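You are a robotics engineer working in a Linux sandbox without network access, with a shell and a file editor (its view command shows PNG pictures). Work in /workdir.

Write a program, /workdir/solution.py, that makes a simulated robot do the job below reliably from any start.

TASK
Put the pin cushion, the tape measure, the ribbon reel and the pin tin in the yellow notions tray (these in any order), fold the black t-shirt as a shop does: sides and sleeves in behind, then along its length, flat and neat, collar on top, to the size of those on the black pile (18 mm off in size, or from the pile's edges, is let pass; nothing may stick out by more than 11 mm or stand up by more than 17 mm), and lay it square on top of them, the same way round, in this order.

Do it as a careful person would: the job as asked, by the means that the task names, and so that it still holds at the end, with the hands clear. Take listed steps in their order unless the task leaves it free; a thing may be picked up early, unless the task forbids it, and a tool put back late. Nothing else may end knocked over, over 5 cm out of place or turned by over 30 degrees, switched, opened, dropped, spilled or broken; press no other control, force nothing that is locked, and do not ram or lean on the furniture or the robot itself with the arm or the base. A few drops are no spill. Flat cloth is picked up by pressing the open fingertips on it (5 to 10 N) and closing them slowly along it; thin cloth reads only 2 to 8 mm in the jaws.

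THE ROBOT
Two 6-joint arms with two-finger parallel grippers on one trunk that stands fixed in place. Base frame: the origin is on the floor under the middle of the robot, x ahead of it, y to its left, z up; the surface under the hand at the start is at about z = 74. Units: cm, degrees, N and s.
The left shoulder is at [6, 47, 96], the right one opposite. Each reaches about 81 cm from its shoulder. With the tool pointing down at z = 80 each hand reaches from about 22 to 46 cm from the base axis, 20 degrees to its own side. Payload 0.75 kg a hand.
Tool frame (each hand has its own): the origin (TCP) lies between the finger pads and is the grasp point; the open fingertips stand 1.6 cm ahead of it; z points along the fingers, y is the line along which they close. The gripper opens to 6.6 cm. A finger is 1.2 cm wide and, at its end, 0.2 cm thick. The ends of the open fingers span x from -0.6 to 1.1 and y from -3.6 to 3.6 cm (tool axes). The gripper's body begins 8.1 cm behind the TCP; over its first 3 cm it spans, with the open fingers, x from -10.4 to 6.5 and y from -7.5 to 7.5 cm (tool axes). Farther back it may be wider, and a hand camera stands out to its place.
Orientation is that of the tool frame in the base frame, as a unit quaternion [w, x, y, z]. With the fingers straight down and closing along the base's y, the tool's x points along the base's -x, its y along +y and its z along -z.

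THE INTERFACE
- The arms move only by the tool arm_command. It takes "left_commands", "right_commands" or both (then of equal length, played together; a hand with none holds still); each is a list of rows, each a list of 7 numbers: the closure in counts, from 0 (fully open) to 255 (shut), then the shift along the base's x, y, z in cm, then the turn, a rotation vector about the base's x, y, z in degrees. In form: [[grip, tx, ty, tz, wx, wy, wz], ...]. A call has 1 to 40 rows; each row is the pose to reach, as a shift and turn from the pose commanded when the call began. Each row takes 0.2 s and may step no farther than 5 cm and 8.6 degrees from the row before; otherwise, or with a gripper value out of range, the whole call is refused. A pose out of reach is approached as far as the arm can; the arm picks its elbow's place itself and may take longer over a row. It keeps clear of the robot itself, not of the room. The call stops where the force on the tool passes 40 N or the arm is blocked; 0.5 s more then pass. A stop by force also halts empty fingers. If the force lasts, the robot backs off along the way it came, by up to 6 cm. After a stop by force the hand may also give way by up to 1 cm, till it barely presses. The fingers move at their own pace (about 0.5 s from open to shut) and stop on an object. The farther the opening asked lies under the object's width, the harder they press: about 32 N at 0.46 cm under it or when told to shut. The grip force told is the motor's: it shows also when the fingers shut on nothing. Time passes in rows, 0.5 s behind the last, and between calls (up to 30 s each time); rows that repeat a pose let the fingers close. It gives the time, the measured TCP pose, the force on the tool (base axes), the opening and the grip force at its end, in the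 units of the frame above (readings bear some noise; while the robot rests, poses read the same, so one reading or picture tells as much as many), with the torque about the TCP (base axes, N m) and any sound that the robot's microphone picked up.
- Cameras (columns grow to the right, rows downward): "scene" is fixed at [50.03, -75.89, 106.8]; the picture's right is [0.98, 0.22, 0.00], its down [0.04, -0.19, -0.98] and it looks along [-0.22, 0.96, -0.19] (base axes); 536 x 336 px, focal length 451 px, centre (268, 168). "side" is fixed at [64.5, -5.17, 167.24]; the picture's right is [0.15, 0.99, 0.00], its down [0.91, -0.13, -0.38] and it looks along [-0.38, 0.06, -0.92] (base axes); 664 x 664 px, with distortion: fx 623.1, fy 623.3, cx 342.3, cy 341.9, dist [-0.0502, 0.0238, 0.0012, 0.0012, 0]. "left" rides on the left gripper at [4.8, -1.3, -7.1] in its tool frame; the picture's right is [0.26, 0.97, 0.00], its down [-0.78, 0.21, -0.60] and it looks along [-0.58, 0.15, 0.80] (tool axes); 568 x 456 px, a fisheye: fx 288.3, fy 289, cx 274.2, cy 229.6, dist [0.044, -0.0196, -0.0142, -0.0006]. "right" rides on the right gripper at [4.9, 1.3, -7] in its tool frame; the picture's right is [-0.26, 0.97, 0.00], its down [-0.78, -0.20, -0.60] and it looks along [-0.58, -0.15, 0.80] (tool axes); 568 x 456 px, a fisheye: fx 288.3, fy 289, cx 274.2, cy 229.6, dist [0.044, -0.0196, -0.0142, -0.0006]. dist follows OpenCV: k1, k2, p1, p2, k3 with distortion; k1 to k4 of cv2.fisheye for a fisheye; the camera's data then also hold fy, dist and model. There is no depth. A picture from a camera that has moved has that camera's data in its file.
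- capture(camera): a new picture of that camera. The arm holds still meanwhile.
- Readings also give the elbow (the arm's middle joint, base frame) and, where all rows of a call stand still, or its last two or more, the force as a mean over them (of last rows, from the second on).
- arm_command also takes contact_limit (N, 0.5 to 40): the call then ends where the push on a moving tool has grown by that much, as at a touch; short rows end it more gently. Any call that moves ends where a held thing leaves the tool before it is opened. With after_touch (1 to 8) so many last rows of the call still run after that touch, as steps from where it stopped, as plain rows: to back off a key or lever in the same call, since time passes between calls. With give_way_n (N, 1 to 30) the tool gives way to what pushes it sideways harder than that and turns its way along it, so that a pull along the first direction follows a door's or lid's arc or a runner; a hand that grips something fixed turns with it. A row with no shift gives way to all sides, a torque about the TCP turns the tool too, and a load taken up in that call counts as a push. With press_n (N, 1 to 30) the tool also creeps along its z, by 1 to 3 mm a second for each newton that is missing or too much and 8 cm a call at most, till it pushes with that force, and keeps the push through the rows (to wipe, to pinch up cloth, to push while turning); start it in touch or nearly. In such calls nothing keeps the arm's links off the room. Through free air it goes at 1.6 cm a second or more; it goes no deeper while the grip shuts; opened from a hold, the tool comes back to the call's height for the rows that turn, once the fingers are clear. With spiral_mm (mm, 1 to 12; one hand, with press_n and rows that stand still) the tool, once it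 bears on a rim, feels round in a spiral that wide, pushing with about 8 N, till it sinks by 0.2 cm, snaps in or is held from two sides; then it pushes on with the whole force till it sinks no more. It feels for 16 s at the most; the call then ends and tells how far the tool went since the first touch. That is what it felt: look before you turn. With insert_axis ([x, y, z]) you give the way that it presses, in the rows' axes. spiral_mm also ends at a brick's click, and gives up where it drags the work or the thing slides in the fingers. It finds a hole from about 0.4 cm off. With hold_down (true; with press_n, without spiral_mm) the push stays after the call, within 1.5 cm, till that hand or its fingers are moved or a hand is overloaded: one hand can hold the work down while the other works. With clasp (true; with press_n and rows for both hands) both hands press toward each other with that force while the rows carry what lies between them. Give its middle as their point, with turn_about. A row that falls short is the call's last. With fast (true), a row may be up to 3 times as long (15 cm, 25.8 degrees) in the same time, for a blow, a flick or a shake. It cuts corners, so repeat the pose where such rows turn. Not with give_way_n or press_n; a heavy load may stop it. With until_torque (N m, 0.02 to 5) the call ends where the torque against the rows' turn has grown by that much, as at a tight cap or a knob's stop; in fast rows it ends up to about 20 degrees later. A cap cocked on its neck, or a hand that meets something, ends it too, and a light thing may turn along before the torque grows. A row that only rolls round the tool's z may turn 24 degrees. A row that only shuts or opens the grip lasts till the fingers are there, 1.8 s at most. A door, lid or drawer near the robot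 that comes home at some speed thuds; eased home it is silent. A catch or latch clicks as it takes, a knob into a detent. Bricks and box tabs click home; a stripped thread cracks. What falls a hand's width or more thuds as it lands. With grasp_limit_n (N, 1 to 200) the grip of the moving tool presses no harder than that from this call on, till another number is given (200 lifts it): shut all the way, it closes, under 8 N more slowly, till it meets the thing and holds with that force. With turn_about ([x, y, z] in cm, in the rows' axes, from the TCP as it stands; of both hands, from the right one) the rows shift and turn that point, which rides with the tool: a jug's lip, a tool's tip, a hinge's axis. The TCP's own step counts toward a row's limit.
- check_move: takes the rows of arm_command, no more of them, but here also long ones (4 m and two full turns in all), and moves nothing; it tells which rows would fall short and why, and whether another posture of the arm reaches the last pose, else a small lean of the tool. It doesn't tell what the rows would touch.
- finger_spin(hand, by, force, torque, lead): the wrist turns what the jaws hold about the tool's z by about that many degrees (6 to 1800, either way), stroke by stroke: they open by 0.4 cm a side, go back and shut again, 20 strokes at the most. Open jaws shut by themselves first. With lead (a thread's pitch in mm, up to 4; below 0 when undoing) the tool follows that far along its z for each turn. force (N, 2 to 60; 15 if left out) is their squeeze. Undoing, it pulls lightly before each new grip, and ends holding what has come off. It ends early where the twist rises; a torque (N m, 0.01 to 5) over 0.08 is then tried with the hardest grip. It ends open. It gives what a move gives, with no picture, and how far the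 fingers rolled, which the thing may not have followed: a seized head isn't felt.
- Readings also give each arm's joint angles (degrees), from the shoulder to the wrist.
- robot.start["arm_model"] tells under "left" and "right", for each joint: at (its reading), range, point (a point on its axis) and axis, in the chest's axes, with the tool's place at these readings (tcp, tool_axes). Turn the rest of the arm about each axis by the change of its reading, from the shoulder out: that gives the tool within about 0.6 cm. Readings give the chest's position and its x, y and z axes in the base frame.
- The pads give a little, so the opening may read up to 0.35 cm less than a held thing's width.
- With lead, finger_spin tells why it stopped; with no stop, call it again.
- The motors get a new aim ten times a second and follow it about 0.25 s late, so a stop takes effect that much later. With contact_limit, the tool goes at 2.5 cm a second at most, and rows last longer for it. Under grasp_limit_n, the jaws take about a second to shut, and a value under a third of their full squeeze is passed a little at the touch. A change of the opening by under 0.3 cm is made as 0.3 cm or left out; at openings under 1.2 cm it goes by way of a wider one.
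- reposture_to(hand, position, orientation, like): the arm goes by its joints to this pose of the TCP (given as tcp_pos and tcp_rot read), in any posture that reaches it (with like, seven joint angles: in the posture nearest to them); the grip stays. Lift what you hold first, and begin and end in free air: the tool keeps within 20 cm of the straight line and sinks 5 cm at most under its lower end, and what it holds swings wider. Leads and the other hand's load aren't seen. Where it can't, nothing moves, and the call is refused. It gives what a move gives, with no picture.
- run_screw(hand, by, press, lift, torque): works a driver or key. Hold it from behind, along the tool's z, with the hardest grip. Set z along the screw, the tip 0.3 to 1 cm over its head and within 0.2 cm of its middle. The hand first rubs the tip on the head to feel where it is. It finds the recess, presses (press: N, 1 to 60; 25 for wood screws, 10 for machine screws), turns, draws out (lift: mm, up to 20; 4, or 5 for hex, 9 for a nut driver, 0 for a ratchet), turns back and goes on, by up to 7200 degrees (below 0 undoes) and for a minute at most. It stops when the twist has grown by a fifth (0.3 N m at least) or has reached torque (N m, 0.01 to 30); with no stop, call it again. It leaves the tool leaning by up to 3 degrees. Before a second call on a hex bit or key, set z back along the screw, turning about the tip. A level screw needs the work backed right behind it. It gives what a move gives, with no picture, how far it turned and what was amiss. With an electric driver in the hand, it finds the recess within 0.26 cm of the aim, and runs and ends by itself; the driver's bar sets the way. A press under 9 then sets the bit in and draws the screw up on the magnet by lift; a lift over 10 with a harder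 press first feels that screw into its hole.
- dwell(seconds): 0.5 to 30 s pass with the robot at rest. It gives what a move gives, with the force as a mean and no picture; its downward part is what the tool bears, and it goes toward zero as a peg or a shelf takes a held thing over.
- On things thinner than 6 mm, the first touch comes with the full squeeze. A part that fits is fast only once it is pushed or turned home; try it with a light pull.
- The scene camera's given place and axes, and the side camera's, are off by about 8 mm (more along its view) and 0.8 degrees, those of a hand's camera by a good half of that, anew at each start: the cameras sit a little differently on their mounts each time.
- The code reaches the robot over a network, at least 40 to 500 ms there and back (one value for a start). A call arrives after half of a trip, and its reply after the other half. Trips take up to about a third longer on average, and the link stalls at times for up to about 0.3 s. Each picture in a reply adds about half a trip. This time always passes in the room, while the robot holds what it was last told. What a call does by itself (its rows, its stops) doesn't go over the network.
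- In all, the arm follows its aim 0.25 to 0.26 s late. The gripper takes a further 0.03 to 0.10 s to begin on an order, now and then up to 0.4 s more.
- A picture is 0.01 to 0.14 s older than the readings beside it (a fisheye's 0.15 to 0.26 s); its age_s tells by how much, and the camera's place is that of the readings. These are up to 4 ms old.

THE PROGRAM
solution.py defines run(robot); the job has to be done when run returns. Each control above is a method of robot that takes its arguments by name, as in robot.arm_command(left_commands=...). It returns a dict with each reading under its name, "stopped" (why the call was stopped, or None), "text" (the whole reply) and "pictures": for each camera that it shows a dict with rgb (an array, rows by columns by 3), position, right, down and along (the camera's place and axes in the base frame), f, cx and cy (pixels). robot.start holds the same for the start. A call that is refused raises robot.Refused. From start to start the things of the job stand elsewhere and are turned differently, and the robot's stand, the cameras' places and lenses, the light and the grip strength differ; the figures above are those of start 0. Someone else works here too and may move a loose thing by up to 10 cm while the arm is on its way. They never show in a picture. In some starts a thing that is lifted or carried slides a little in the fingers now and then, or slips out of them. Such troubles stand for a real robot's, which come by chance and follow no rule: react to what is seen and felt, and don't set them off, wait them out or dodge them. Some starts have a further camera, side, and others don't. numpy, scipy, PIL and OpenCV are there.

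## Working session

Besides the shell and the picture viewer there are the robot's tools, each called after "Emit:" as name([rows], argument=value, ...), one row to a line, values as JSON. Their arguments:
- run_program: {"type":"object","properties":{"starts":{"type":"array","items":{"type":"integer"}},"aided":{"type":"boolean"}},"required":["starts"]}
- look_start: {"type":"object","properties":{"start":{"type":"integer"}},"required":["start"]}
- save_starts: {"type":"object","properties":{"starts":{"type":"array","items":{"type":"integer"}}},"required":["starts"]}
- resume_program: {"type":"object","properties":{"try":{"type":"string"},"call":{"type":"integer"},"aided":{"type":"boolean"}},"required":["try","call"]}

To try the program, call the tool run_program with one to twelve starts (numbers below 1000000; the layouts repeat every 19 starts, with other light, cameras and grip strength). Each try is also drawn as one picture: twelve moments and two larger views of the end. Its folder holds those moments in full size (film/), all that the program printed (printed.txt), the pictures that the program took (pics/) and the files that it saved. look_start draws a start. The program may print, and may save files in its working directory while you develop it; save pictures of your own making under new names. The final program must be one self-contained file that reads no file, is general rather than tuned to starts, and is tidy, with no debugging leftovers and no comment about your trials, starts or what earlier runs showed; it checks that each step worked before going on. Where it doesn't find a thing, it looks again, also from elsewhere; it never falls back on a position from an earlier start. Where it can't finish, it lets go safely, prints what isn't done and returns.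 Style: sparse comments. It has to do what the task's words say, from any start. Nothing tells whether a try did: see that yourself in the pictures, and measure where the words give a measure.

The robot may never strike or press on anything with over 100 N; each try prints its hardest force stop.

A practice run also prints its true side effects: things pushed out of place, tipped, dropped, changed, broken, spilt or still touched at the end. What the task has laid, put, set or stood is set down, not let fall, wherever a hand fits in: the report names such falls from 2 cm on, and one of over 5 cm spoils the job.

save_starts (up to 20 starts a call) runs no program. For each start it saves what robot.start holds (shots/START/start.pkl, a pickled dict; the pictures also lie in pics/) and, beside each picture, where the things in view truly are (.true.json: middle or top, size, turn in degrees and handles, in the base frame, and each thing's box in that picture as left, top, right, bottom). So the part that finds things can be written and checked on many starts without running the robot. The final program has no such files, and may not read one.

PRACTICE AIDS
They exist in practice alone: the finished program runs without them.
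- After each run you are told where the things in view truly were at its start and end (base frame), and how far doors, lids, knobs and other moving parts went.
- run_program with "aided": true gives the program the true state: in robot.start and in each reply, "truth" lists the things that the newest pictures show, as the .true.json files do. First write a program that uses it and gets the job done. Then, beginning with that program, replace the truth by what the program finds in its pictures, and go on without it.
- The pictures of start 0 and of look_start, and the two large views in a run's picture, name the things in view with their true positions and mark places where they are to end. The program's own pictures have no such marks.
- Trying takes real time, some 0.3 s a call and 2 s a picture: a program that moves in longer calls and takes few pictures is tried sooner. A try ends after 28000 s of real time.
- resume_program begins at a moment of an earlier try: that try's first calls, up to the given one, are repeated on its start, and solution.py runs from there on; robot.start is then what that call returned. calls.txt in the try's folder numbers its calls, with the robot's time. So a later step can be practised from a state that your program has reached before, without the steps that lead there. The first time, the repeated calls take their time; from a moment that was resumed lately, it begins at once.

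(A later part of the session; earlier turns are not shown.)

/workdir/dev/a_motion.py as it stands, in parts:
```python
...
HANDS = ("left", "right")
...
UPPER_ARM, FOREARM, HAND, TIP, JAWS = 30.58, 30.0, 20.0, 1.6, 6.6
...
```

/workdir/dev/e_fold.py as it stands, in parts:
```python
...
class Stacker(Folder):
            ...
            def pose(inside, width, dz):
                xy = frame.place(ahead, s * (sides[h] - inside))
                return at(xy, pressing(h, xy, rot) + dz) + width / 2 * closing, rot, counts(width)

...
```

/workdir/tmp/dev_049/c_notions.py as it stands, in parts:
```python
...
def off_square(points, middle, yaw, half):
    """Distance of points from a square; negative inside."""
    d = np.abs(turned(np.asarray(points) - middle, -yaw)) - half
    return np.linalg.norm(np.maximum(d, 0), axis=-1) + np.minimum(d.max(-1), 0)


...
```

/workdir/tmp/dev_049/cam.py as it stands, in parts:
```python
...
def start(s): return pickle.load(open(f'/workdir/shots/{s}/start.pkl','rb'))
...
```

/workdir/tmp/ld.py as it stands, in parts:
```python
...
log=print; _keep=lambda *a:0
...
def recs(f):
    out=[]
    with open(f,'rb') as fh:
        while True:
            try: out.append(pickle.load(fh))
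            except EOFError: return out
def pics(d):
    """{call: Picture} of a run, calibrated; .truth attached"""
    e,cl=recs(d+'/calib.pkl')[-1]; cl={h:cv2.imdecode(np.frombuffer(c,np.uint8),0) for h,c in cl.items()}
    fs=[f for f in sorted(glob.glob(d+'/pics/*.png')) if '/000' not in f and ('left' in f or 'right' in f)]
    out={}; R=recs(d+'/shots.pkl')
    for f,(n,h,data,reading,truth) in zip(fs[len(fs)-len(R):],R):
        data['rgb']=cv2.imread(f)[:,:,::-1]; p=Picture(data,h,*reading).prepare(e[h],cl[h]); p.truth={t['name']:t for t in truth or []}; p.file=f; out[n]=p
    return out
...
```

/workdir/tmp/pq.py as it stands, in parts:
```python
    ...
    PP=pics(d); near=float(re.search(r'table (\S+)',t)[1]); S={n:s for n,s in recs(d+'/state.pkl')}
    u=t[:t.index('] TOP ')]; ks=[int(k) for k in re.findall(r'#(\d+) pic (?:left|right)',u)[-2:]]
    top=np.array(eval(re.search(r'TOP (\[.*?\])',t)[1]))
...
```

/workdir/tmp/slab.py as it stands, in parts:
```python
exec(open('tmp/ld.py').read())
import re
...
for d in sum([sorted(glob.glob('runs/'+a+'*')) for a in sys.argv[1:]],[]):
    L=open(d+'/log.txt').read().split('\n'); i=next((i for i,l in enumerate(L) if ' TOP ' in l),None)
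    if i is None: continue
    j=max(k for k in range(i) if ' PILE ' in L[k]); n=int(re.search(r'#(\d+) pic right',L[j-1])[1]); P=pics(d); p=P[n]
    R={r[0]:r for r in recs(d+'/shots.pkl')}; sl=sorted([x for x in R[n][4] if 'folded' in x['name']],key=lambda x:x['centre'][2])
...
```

```bash
cd /workdir; cat tmp/top.py tmp/slab.py; python - <<'EOF'
exec(open('tmp/ld.py').read())
import re
for d in ('runs/049_start2030','runs/049_start2026'):
    t=open(d+'/log.txt').read(); PP=pics(d)
    u=t[:t.index('] TOP ')]; ks=[int(k) for k in re.findall(r'#(\d+) pic (?:left|right)',u)[-2:]]+[int(re.findall(r'#(\d+) pic right',t[:t.index('ONPILE')])[-1])]
    for k in ks:
        print(k,[(n,x['centre'],x.get('yaw'),x.get('size')) for n,x in PP[k].truth.items() if 'fold' in n])
EOF
awk '/\] TAKE /,/ONPILE/' runs/049_start2030/log.txt | cut -c1-170
```

```text
"""top.py RUN... : right-hand picture before each ONPILE, rectified in the top slab's frame, with truth; below it the scene view"""
import sys,pickle,glob,json,re,numpy as np
exec("".join(open("dev/"+f).read() for f in ["a_motion.py","b_vision.py"]))
from PIL import Image
def recs(f):
    out=[]
    with open(f,'rb') as fh:
        while True:
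            try: out.append(pickle.load(fh))
            except EOFError: return out
def nums(d,cam): return sorted(glob.glob(d+'/pics/*_%s.png'%cam),key=lambda f:int(f.split('/')[-1].split('_')[0]))
tiles=[]
for d in sum([sorted(glob.glob('runs/'+a+'*')) for a in sys.argv[1:]],[]):
    shots=recs(d+'/shots.pkl'); e,cl=recs(d+'/calib.pkl')[-1]
    L=open(d+'/log.txt').read().split('\n')
    sh=[s for s in shots if s[1]=='right']; F=dict((s[0],(s,f)) for s,f in zip(sh[::-1],nums(d,'right')[::-1]))
    for i,l in enumerate(L):
        if 'ONPILE' not in l: continue
        n=int(re.search(r'#(\d+) pic right',[x for x in L[:i] if 'pic right' in x][-1])[1]); s,f=F[n]
        t=s[4] or []; sl=sorted([x for x in t if 'folded' in x['name']],key=lambda x:x['centre'][2]); sh_=[x for x in t if x['name']=='black t-shirt']
        if not sl or sl[-1]['centre'][2]<78.5:
            for s2 in shots[::-1]:
                sl=[x for x in s2[4] or [] if 'folded' in x['name'] and x['centre'][2]>78.5]
                if sl and s2[0]<n: break
        if sl: yaw=sl[-1]['yaw']+90; c=np.array(sl[-1]['centre'][:2])
        else:
            v=eval(re.search(r'TOP (\[.*?\])',[x for x in L[:i] if ' TOP ' in x][-1])[1]); c,yaw=np.array(v[:2]),v[2]
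        p=Picture({**s[2],'rgb':np.array(Image.open(f).convert('RGB'))},s[1],*s[3]); p.correct(e[s[1]]); S=14
        g=np.stack(np.meshgrid(np.arange(16,-16,-1/S),np.arange(15,-15,-1/S),indexing='ij'),-1)
        uv=p.pixels(np.dstack([c+turned(g,yaw),np.full(g.shape[:2],81.3)])).astype(np.float32)
        im=cv2.remap(p.rgb,uv,None,cv2.INTER_CUBIC).astype(float); m=np.median(im[100:-100,80:-80]); im=np.clip(110*(im/m)**1.2,0,255).astype(np.uint8).copy()
        px=lambda q:(int((15-q[1])*S),int((16-q[0])*S))
        cv2.rectangle(im,px((11.6,10.2)),px((-11.6,-10.2)),(0,255,0),1); cv2.rectangle(im,px((13.4,12)),px((-13.4,-12)),(255,0,0),1)
        loc=lambda q:turned(np.array(q[:2])-c,-yaw); top=0
        if sh_:
            h=sh_[0]; top=h['top_z']
            for q in h['corners']: cv2.circle(im,px(loc(q)),3,(255,255,0),-1)
            for q in h['own_corners']: cv2.circle(im,px(loc(q)),3,(0,255,255),-1)
            cv2.circle(im,px(loc(h['neck'])),3,(255,0,255),-1)
            print(d[9:],s[0],'corners',[loc(q).round(1).tolist() for q in h['corners']],'hem',[loc(q).round(1).tolist() for q in h['own_corners'][:2]],'neck',loc(h['neck']).round(1),'mean',loc(h['centre']).round(1),'top',top)
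        cv2.putText(im,'%s top %.1f'%(d[5:],top),(3,14),0,0.5,(0,0,255),1)
        k=int(f.split('/')[-1].split('_')[0]); sc=[x for x in nums(d,'scene') if int(x.split('/')[-1].split('_')[0])>k]
        low=np.zeros((280,im.shape[1],3),np.uint8)
        if sc:
            j=json.load(open(sc[0][:-4]+'.json')); j=j.get('camera',j); q=np.array([j['right'],j['down'],j['along']])@(np.r_[c,80]-j['position']); u,v=j['f']*q[:2]/q[2]+[j['cx'],j['cy']]; w=17*j['f']/q[2]
            low=np.array(Image.open(sc[0]).convert('RGB').crop((u-w,v-w*2/3,u+w,v+w*2/3)).resize(low.shape[1::-1],Image.BICUBIC)); low=(255*(low/255.)**0.6).astype(np.uint8)
        tiles.append(np.vstack([im,low]))
n=min(int(__import__('os').environ.get('C',4)),len(tiles)); tiles+=[0*tiles[0]]*(-len(tiles)%n)
Image.fromarray(np.vstack([np.hstack(tiles[i:i+n]) for i in range(0,len(tiles),n)])).save('tmp/a.png')
exec(open('tmp/ld.py').read())
import re
ims=[]
for d in sum([sorted(glob.glob('runs/'+a+'*')) for a in sys.argv[1:]],[]):
    L=open(d+'/log.txt').read().split('\n'); i=next((i for i,l in enumerate(L) if ' TOP ' in l),None)
    if i is None: continue
    j=max(k for k in range(i) if ' PILE ' in L[k]); n=int(re.search(r'#(\d+) pic right',L[j-1])[1]); P=pics(d); p=P[n]
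    R={r[0]:r for r in recs(d+'/shots.pkl')}; sl=sorted([x for x in R[n][4] if 'folded' in x['name']],key=lambda x:x['centre'][2])
    c=np.array(sl[-1]['centre'][:2]); yaw=sl[-1]['yaw']+90; S=14
    v=eval(re.search(r'TOP (\[.*?\])',L[i])[1]); pose=eval(re.search(r'PILE (\[.*?\])',L[j])[1])
    loc=lambda q:turned(np.array(q[:2])-c,-yaw)
    print(d[9:],'top()',loc(v).round(1),round(v[2]-yaw,1),'pose',loc(pose).round(1),round(pose[2]-yaw,1),'lower',[(loc(s['centre']).round(1).tolist(),s['yaw']+90-yaw) for s in sl[:2]],'cam',loc(p.place).round(1),p.place[2].round(1),L[i].split('] [')[-1])
    g=np.stack(np.meshgrid(np.arange(16,-16,-1/S),np.arange(15,-15,-1/S),indexing='ij'),-1)
    uv=p.pixels(np.dstack([c+turned(g,yaw),np.full(g.shape[:2],79.4)])).astype(np.float32)
    im=cv2.remap(p.rgb,uv,None,cv2.INTER_CUBIC).astype(float); m=np.median(im[100:-100,80:-80]); im=np.clip(110*(im/m)**1.2,0,255).astype(np.uint8)[:,:,::-1].copy()
    q=lambda q:(int((15-q[1])*S),int((16-q[0])*S))
    cv2.rectangle(im,q((12.2,10.75)),q((-12.2,-10.75)),(0,255,0),1); cv2.circle(im,q(loc(v)),3,(0,0,255),-1); cv2.circle(im,q((0,0)),3,(0,255,0),-1)
    cv2.putText(im,d[5:],(3,14),0,.5,(255,0,0)); ims.append(im)
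cv2.imwrite('tmp/a.png',tile(ims,4))
332 [('folded black t-shirt', [45.9, -7.7, 75.0], -87.0, [21.5, 24.4, 2.1])]
333 [('folded black t-shirt', [45.9, -7.7, 75.0], -87.0, [21.5, 24.4, 2.1])]
351 [('folded black t-shirt', [47.3, -5.6, 75.0], -84.0, [21.5, 24.4, 2.1])]
417 [('folded black t-shirt', [40.8, -7.6, 75.0], -89.0, [21.5, 24.4, 2.1])]
418 [('folded black t-shirt', [40.8, -7.6, 75.0], -89.0, [21.5, 24.4, 2.1])]
436 [('folded black t-shirt', [40.8, -7.6, 75.0], -89.0, [21.5, 24.4, 2.1])]
[6017] TAKE -30 [[-8.1, 5.22], [-8.1, -5.71]] [0.65, 0.59]
[6017] TOP [44.89, -7.86, 0.81] [-1.91, 0.61, -3.22]
[6098] #337 t=685.7 l 3 to [59.7, 5.6, 79.0] tilt 53 err [-0.1, -0.1, -0.3] F [3, -1, -3] w 0.49   
[6098] #337 t=685.7 r 3 to [60.9, -5.3, 79.0] tilt 53 err [0.1, 0.1, 0.5] F [-1, 0, -1] w 0.49   
[6169] #338 t=687.8 l 7 to [57.4, 9.3, 86.0] tilt 72 err [-1.3, -1.8, 0.1] F [4, -7, -2] w 0.49   
[6169] #338 t=687.8 r 7 to [59.3, -9.4, 86.0] tilt 72 err [-1.2, 1.9, 0.7] F [-5, 2, 0] w 0.46   
[6169] TAUT 9.42 7.68
[6330] #339 t=693.1 l 23 to [32.7, -0.3, 103.3] tilt 87 err [-0.3, -0.5, 0.0] F [2, -4, -1] w 0.41   
[6330] #339 t=693.1 r 23 to [32.9, -15.7, 103.3] tilt 87 err [-0.3, 0.4, 0.5] F [2, 3, -2] w 0.43   
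[6334] #340 pic scene {'own_corners': [[32.3, -3.8, 104.1], [29.2, -11.7, 104.7], [30.8, -1.1, 95.9], [31.5, -14.6, 96.3]], 'neck': [28.0, -8.3, 102.9], 'lies_open': 0.07
[6420] #341 t=697.4 l 17 to [52.4, -0.1, 81.7] tilt 69 err [-0.7, -0.9, 0.2] F [-3, 0, 1] w 0.41   
[6420] #341 t=697.4 r 17 to [52.6, -15.4, 81.7] tilt 69 err [-0.5, 0.6, 0.4] F [-3, 0, 1] w 0.43   
[6468] #342 t=703.9 l 29 to [50.4, 7.2, 92.5] tilt 45 err [-0.0, -0.2, -0.1] F [-1, 1, 0] w 2.59   
[6468] #342 t=703.9 r 29 to [50.8, -22.7, 92.5] tilt 45 err [-0.1, 0.2, 0.2] F [2, 0, 0] w 2.62   
[6472] #343 t=706.4 l 9 to [34.0, 32.0, 104.0] tilt 0 err [-0.2, -0.1, 0.1] F [2, 0, 1] w 6.59   
[6667] #344 t=715.1 r 40 to [46.0, -13.3, 85.5] tilt 0 err [-10.8, 5.6, 0.2] F [0, 1, -2] w 5.0   
[6758] #345 t=721.5 r 26 to [46.0, -13.3, 85.5] tilt 0 err [0.1, -0.2, 0.5] F [0, 0, -2] w 4.97   
[6763] #346 t=725.7 r 15 to [34.0, -32.0, 104.0] tilt 0 err [-0.2, 0.1, 0.6] F [2, 2, 1] w 6.59   
[6818] #347 t=731.2 l 24 to [45.8, -2.3, 85.7] tilt 13 err [0.1, 0.0, -0.3] F [0, 0, -2] w 4.97   
[6946] #348 t=739.3 l 37 to [43.6, 0.1, 85.9] tilt 24 err [-0.1, -0.1, -0.2] F [0, 0, -2] w 4.97   
[6946] #348 t=739.3 r 37 to [43.8, -15.9, 85.9] tilt 23 err [-0.0, 0.1, 0.3] F [1, 0, -2] w 4.97   
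[6953] #349 t=742.8 l 14 to [34.0, 32.0, 104.0] tilt 0 err [0.0, -0.0, 0.0] F [2, -1, 1] w 6.4   
[6957] #350 t=745.5 r 10 to [38.8, -12.0, 111.0] tilt 3 err [0.0, 0.1, 0.3] F [-3, -1, -1] w 6.56   
[6959] #351 pic right {'own_corners': [[53.3, -3.5, 80.9], [55.4, -9.2, 81.6], [44.4, -1.1, 81.7], [45.6, -15.7, 80.9]], 'neck': [55.2, -8.1, 82.6], 'lies_open': 0.25, 't
[6959] ONPILE [-0.16, 0.68] 3.74 [22.8, 20.89] 0.69 [-2.56, -1.01]
```

```bash
cd /workdir; cat > tmp/cl.py <<'EOF'
exec(open('tmp/ld.py').read())
import re
G=np.array(list(product(np.linspace(-10.4,6.5,8),np.linspace(-7.5,7.5,16),(-8.1,-9.6,-11.1))))
for d in sorted(glob.glob('runs/049*')):
    t=open(d+'/log.txt').read(); R={r[0]:r for r in recs(d+'/moves.pkl')}
    for m in re.finditer(r'\] TAKE (.*)',t):
        u=t[:m.start()]; k=int(re.findall(r"#(\d+) t=.*grasp_limit_n",u)[-1]); pose=np.array(eval(re.findall(r'PILE (\[.*?\])',u)[-1])); B=re.findall(r'BUNDLE (.*)',u)[-1]
        out=[]
        for h in HANDS:
            best=(99,)
            for p,r,g in [R[k][1][h]+(0,)]+[row[h] for row in R[k][2]]:
                P=p+r.apply(G-[0,0,TIP]); dist=np.maximum(off_square(P[:,:2],pose[:2]+[.6,0],pose[2],np.array([11.6,10.2])),P[:,2]-80.2)
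                if dist.min()<best[0]: best=(dist.min().round(1),G[dist.argmin()].round().tolist())
            out.append(best)
        print(d[14:],'pile',pose.round(1),'bundle',B[:22],m[1][:12],[(float(a),b) for a,b in out],'STOP'*bool(R[k][3]['stopped']))
EOF
python tmp/cl.py
```

```text
2015 pile [38.9 -8.4  3.8] bundle [66.49, 0.13] 0.28 26. missed [6.56 [(4.7, [6.0, -4.0, -8.0]), (-0.6, [6.0, -6.0, -10.0])] STOP
2015 pile [38.9 -8.4  3.8] bundle [66.48, 0.14] 0.2 26.7 missed [0.61 [(4.5, [6.0, -4.0, -8.0]), (-0.6, [6.0, -6.0, -10.0])] 
2015 pile [38.9 -8.4  3.8] bundle [66.9, 0.07] 0.01 26.4 missed [6.6, [(4.0, [6.0, -4.0, -8.0]), (-0.6, [6.0, -6.0, -11.0])] STOP
2015 pile [38.9 -8.4  3.8] bundle [66.6, 0.13] -0.08 26. missed [0.65 [(3.9, [6.0, -4.0, -8.0]), (-0.8, [6.0, -6.0, -10.0])] 
2016 pile [39.5 -6.9  3.4] bundle [66.96, 0.16] 1.18 26. -12 [[-8.42, [(3.4, [6.0, -4.0, -8.0]), (-0.2, [6.0, -4.0, -8.0])] 
2018 pile [38.1 -5.4 -0.4] bundle [66.44, 0.16] -0.73 26 -9 [[-8.26,  [(3.6, [6.0, -4.0, -8.0]), (0.5, [6.0, -4.0, -8.0])] 
2020 pile [40.8 -5.9 -2.1] bundle [67.16, 0.35] 3.08 25. -15 [[-7.96, [(4.3, [6.0, -4.0, -8.0]), (-0.9, [6.0, -4.0, -8.0])] 
2024 pile [39.6 -7.8 -0.6] bundle [66.65, 0.44] 0.74 25. -12 [[-7.97, [(5.0, [6.0, -6.0, -8.0]), (-0.4, [6.0, -4.0, -8.0])] 
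2025 pile [39.1 -7.5 -1.4] bundle [66.4, 0.18] 0.02 25.8 -12 [[-8.1,  [(4.2, [6.0, -6.0, -8.0]), (-0.4, [6.0, -6.0, -10.0])] 
2026 pile [39.8 -7.   0.9] bundle [66.87, 0.28] 0.53 25. -12 [[-8.12, [(3.7, [6.0, -4.0, -8.0]), (-0.7, [6.0, -4.0, -8.0])] 
2029 pile [37.  -5.4 -0. ] bundle [66.68, 0.29] 0.43 26. -12 [[-8.26, [(4.0, [6.0, -4.0, -8.0]), (1.0, [6.0, -2.0, -8.0])] 
2030 pile [44.5 -7.9  2.4] bundle [69.84, 1.4] 5.92 25.8 -30 [[-8.1,  [(2.9, [6.0, -6.0, -8.0]), (-2.6, [6.0, -2.0, -8.0])] 
2031 pile [40.1 -6.4  2.3] bundle [67.76, 1.0] 1.76 25.2 missed [0.4, [(3.5, [6.0, -6.0, -8.0]), (-1.1, [6.0, -4.0, -8.0])] 
2031 pile [40.1 -6.4  2.3] bundle [67.77, 1.06] 1.65 25. missed [0.42 [(2.3, [6.0, -6.0, -8.0]), (-1.6, [6.0, -4.0, -8.0])] 
2031 pile [40.1 -6.4  2.3] bundle [67.67, 1.15] 1.73 25. -24 [[-7.73, [(1.7, [6.0, -4.0, -8.0]), (-1.9, [6.0, -4.0, -8.0])] 
```

```bash
cd /workdir; wc -l dev/*.py; cat dev/d_a_pile.py
```

```text
     2 dev/_resume.py
   125 dev/_var.py
   310 dev/a_motion.py
   221 dev/b_vision.py
    58 dev/base0.py
   267 dev/c_notions.py
    65 dev/cal.py
    27 dev/cal2.py
    59 dev/cal3.py
    38 dev/cal4.py
    45 dev/cal5.py
    39 dev/cam.py
   215 dev/d_a_pile.py
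   187 dev/d_cloth.py
   207 dev/d_spread.py
   106 dev/dbg.py
   365 dev/e_fold.py
    49 dev/exp1.py
    82 dev/exp10.py
    26 dev/exp11.py
    45 dev/exp12.py
    34 dev/exp13.py
    40 dev/exp14.py
    30 dev/exp15.py
    21 dev/exp16.py
    20 dev/exp17.py
     9 dev/exp18.py
    29 dev/exp19.py
    23 dev/exp2.py
    22 dev/exp20.py
    42 dev/exp21.py
    19 dev/exp22.py
    16 dev/exp23.py
    23 dev/exp24.py
    12 dev/exp25.py
    16 dev/exp26.py
   111 dev/exp27.py
    33 dev/exp28.py
    20 dev/exp29.py
    19 dev/exp3.py
    25 dev/exp4.py
    19 dev/exp5.py
    28 dev/exp6.py
    60 dev/exp7.py
    21 dev/exp8.py
    38 dev/exp9.py
    39 dev/f_main.py
    51 dev/lib10.py
   178 dev/old_motion.py
    17 dev/resume.py
    28 dev/tex.py
  3581 total


# ---------------------------------------------------------------- the pile

SLAB, RIM, GYRATION = 2.07, 0.4, 10.2


def outline(chart, mask):
    contour = max(cv2.findContours(mask.astype(np.uint8), cv2.RETR_EXTERNAL, cv2.CHAIN_APPROX_NONE)[0], key=len)
    return chart.xy[contour[:, 0, 1], contour[:, 0, 0]]


def long_axis(points):
    return heading(np.linalg.eigh(np.cov(points.T))[1][:, -1])


def fit_rectangle(layers, pose, size, give):
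    """Pose (x, y, heading) and size of the rectangle that the nearest of each point's layers lies on."""
    def misses(v):
        off = off_square(layers, v[:2], v[2], v[3:] / 2).min(0)
        return np.r_[np.sign(off) * np.sqrt(np.log1p((off / 0.5) ** 2)), (v[:2] - pose[:2]), (v[3:] - size) / give]

    v = least_squares(misses, np.r_[pose, size], max_nfev=40).x
    return v[:3], v[3:]


def pushed(pose, size, face, lever, slant, travel, opening=JAWS):
    """The pile's pose, and the fingers' place and heading, after a push that far right of a face's middle."""
    half = np.where(face % 2, size[1], size[0]) / 2 + RIM
    turn = np.degrees(travel * (lever * np.cos(np.radians(slant)) - half * np.sin(np.radians(slant))) / GYRATION ** 2)
    way = pose[..., 2] + 90 * face + turn
    middle = pose[..., :2] + (travel * np.sinc(turn / 360))[..., None] * along(way + slant - turn / 2)
    lever = np.clip(lever, opening / 2 - 7.9, 7.9 - opening / 2)
    fingers = middle - half[..., None] * along(way) - lever[..., None] * along(way + 90)
    return np.concatenate([middle, (pose[..., 2] + turn)[..., None]], -1), fingers, way


def strain(hand, fingers, way):
    """The price of a push in a heading: some where the fingers have to lean, much where they cannot get to."""
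    offset = fingers - SHOULDER[hand][:2]
    reach = np.linalg.norm(offset, axis=-1)
    limit = 61.5 + np.clip(4.5 + 13 * (offset * along(way)).sum(-1) / reach, 0, 4.5)
    leaning_back = 0.2 * np.maximum(reach - limit, 0) ** 2 + 50 * (reach > 68)
    return 0.12 * np.maximum(reach - 59.5, 0) + leaning_back + 0.4 * np.maximum(29.5 - fingers[..., 0], 0) ** 2


class Pile:
    """The pile is beyond the left hand's reach, so it is slid to where both hands can lay the shirt on it, and back."""

    def __init__(self, arms, eyes, near, pose):
        self.arms, self.eyes, self.near = arms, eyes, near
        self.pose, self.size, self.height = np.array(pose, float), np.array([22.6, 20.2]), 3 * SLAB
        self.home, self.print, self.mark, self.beside, self.overhang = None, None, None, None, 0.0
        self.clearance, self.barred = 0.0, []
        self.station = np.array([np.clip(39, near + 9, near + 19), -6, 0])

    def corners(self):
        return self.pose[:2] + turned(SQUARE * self.size / 2, self.pose[2])

    def sight(self):
        """From a picture from above: the pile's outline and its print, and a function that places such points at a height."""
        yaw = radial("right", self.pose) - 10
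        picture, = self.eyes.look({"right": (at(self.pose[:2] - 7 * along(yaw), TABLE + 37), tool(yaw, -6))})
        chart = Chart.around(self.pose, 32, 0.2)
        colour, seen = picture.top(chart, TABLE)
        seen &= chart.x > self.near + 0.5
        if self.beside:
            seen &= off_square(chart.xy, *self.beside) > 0.6
        solid = ndimage.binary_fill_holes(chart.grown(chart.grown(dark(colour) & seen, 0.8), -0.8))
        blobs = chart.blobs(chart.grown(chart.grown(solid, -1.5), 1.5), 150)
        if not blobs:
            raise Trouble("the pile is not to be seen")
        blob = min(blobs, key=lambda b: norm(chart.xy[b].mean(0) - self.pose[:2]))
        blob = ndimage.binary_fill_holes(blob | chart.grown(chart.hull(chart.xy[blob]), -2.5))
        edge = outline(chart, blob)
        edge = edge[(chart.sample(chart.grown(seen, -0.8), edge) > 0.5) & (edge[:, 0] > self.near + 3.6)]
        bright = chart.grown(blob, -1.0) & seen & (shade(colour) > 1.25 * np.median(shade(colour)[blob]))
        patches = chart.blobs(chart.grown(chart.grown(bright, -0.6), 0.6), 15)
        foot, high = picture.place[:2], picture.place[2] - TABLE
        return edge, chart.xy[patches[0]] if patches else [], lambda points, z: foot + (points - foot) * (1 - z / high)

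    def measure(self):
        """Fits the pile's box to its outline, and notes the place and the axis of the print on top."""
        for _ in range(3):
            before = self.pose
            edge, patch, raised = self.sight()
            layers = np.array([raised(edge, z) for z in (1.0, self.height / 2, self.height - 0.8)])
            middle, _, yaw = cv2.minAreaRect(layers[1].astype(np.float32))
            axis = before[2] + wrap(long_axis(patch) - before[2], 180) if len(patch) else before[2]
            self.print = np.r_[raised(patch, self.height).mean(0), axis] if len(patch) else None
            guess = np.r_[middle, axis + wrap(yaw - axis, 90)] if self.top() is self.pose else self.top()
            self.pose, size = fit_rectangle(layers, guess, self.size + self.overhang, 0.4 if self.home is None else 0.02)
            self.size = size - self.overhang
            if norm(self.pose[:2] - before[:2]) < 4:
                break

    def find(self):
        """Measures the pile where it stands; the print lies toward the fold, away from the collar."""
        self.measure()
        if self.print is not None:
            if (self.print[:2] - self.pose[:2]) @ along(self.pose[2]) > 0:
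                self.pose[2] = wrap(self.pose[2] + 180)
            self.mark = np.r_[turned(self.print[:2] - self.pose[:2], -self.pose[2]), wrap(self.print[2] - self.pose[2], 180)]
        self.home = self.pose.copy()

    def top(self):
        """The pose of the top shirt, told by its print."""
        if self.mark is None or self.print is None:
            return self.pose
        yaw = self.pose[2] + wrap(self.print[2] - self.mark[2] - self.pose[2], 180)
        return np.r_[self.print[:2] - turned(self.mark[:2], yaw), yaw]

    def options(self, poses, pushes, goal):
        """For each pose and push: the pose that it leads to, its price, and the hand that makes it."""
        face, lever, slant, travel = pushes.T
        strains = np.zeros((2, len(poses), len(pushes)))
        for share in (0, 0.5, 1):
            ends, fingers, way = pushed(poses[:, None], self.size, face, lever, slant, share * travel)
            strains = np.maximum(strains, [strain(h, fingers - 2 * (share == 0) * along(way), way) for h in HANDS])
        strains[0] += 100 * (self.arms.grip["left"] == SHUT)
        astray = (ends[..., 0] < min(self.near + 14, goal[0] - 2)) | (ends[..., 1] > max(goal[1], self.pose[1]) + 3)
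        astray |= ends[..., 1] < min(goal[1], self.pose[1]) - 5
        if self.beside:
            astray |= (ends[..., 1] > -28) & (ends[..., 0] + 0.13 * np.abs(ends[..., 2]) > max(goal[0] + 3, self.pose[0] * (self.pose[1] > -28)))
        price = 1 + (0.015 + 0.0005 * abs(slant)) * travel + ((ends[..., 2] - poses[:, 2:]) / 100) ** 2 + strains.min(0)
        price += 0.06 * np.maximum(ends[..., 0] - goal[0] - 5, 0) + 50 * astray
        return ends, price, 1 - strains[::-1].argmin(0)

    def plan(self, goal, leeway):
        """The first push (hand, face, lever, slant, travel) on the cheapest way to a pose; None if no push is worth making."""
        def left_over(poses):
            return 1.5 * ((wrap(poses - goal) / leeway) ** 2).sum(-1)

        cell = leeway / 2
        travels = cell[0] * np.array([1, 2, 3, 4.5, 6, 8, 10.5, 14])
        pushes = np.array(list(product(range(4), np.linspace(-6.9, 6.9, 7), (-14, 0, 14), travels)))
        turns = pushed(np.zeros(3), self.size, *pushes.T)[0][:, 2]
        pushes = pushes[(abs(turns) < 75) & (pushes[:, 3] > np.where(pushes[:, 2], 7, 1.2))]
        poses, costs, firsts = self.pose[None], np.zeros(1), np.zeros((1, 0))
        best, least, visited = None, left_over(self.pose), []
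        for depth in range(9):
            ends, price, hands = self.options(poses, pushes, goal)
            for face, lever in self.barred * (depth == 0):
                price += 50 * (pushes[:, 0] == face) * (abs(pushes[:, 1] - lever) < 3)
            firsts = np.repeat(firsts, len(pushes), 0) if depth else np.c_[hands[0], pushes]
            poses, costs = ends.reshape(-1, 3), (costs[:, None] + price).ravel()
            total = costs + left_over(poses)
            if total.min() < least:
                best, least = firsts[total.argmin()], total.min()
            keep = np.flatnonzero((costs + 1 < least) & (costs < costs.min() + 7))
            keep = keep[np.argsort(costs[keep])]
            cells, cheapest = np.unique(np.round(wrap(poses[keep] - goal) / cell) @ [1, 1e3, 1e6], return_index=True)
            keep = keep[cheapest[~np.isin(cells, visited)]]
            keep, visited = keep[np.argsort(total[keep])[:2500]], np.r_[visited, cells]
            if not len(keep):
                break
            poses, costs, firsts = poses[keep], costs[keep], firsts[keep]
        return None if best is None else (HANDS[int(best[0])], *best[1:])

    def push(self, hand, face, lever, slant, travel):
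        """Pushes with the flanks of both open fingers, tips below the lowest shirt's rim, which also keeps the shirts in line."""
        arms = self.arms
        opening = JAWS
        for _ in range(2):
            ends, fingers, ways = pushed(self.pose, self.size, face, lever, slant, np.linspace(0, travel, 9), opening)
            fingers, ways = np.vstack([fingers[0] - 3 * along(ways[0]), fingers]), np.r_[ways[0], ways]
            flip = 180 * (abs(wrap(ways[5] - radial(hand, fingers[5]))) > 110)
            rots = [leaning(hand, at(xy, TABLE), tool(way + flip, 21, way)) for xy, way in zip(fingers, ways)]
            slopes = np.abs([rot.as_matrix()[2, :2] for rot in rots])
            opening = min(opening, 0.45 / (slopes[:, 1].max() + 1e-6))
        low = [TABLE + 0.4 + np.clip(0.015 * (50 - distance(hand, xy)), 0, 0.25) + self.clearance for xy in fingers]
        path = [(at(xy, z + slope @ [0.9, opening / 2]), rot, counts(opening)) for xy, z, rot, slope in zip(fingers, low, rots, slopes)]
        start, rot, _ = path[0]
        free = arms.move({hand: [(at(start, TABLE + 18), rot, counts(opening)), (start + 3 * UP, rot, None), path[0]]})
        rise = 0.3 + arms.force(hand)[2] / arms.stiffness(hand) if arms.force(hand)[2] > 4.5 else 0
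        free = free and rise < 1.3 and arms.move({hand: [(p + rise * UP, r, g) for p, r, g in path[not rise:]]}, step=1.4, turn=4, rest=1)
        self.clearance = min(0.7 * self.clearance + 0.3 * (rise > 0 or not free), 0.6)
        got = int(np.linalg.norm(fingers - arms.tip(hand)[:2], axis=1).argmin())
        end = arms.aim[hand][0] - at(2.5 * along(ways[got]), -0.3)
        arms.move({hand: [(end, None, None), (at(end, TABLE + 17), None, None)]})
        if hand == "left":
            arms.rest(hand)
        self.pose = ends[max(got - 1, 0)]
        self.measure()
        self.barred = [] if free and norm(self.pose[:2] - ends[0, :2]) > 0.3 * travel else self.barred + [(face, lever)]

    def slide(self, goal, leeway):
        """Pushes the pile to a pose; returns how many times the leeway is left."""
        self.barred = []
        for _ in range(14):
            push = self.plan(goal, leeway)
            if push is None or len(self.barred) > 3:
                break
            self.push(*push)
        return norm(wrap(self.pose - goal) / leeway)

    def fetch(self):
        """Brings the pile before the robot, with its collars away."""
        if self.home is None:
            self.find()
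        else:
            self.measure()
        if self.slide(self.station, np.array([2, 4, 8])) > 2.2:
            raise Trouble("the pile could not be slid within reach")

    def topped(self, size):
        """Notes that one more shirt, of that size, lies on the pile."""
        self.overhang, self.height, self.mark = np.maximum(size - self.size, 0), self.height + SLAB, None

    def put_back(self):
        if self.home is not None:
            self.measure()
            self.slide(self.home, np.array([4, 4, 16]))
            if self.slide(self.home, np.array([1.5, 1.5, 6])) > 3:
                raise Trouble("the pile could not be slid back to its place")
```

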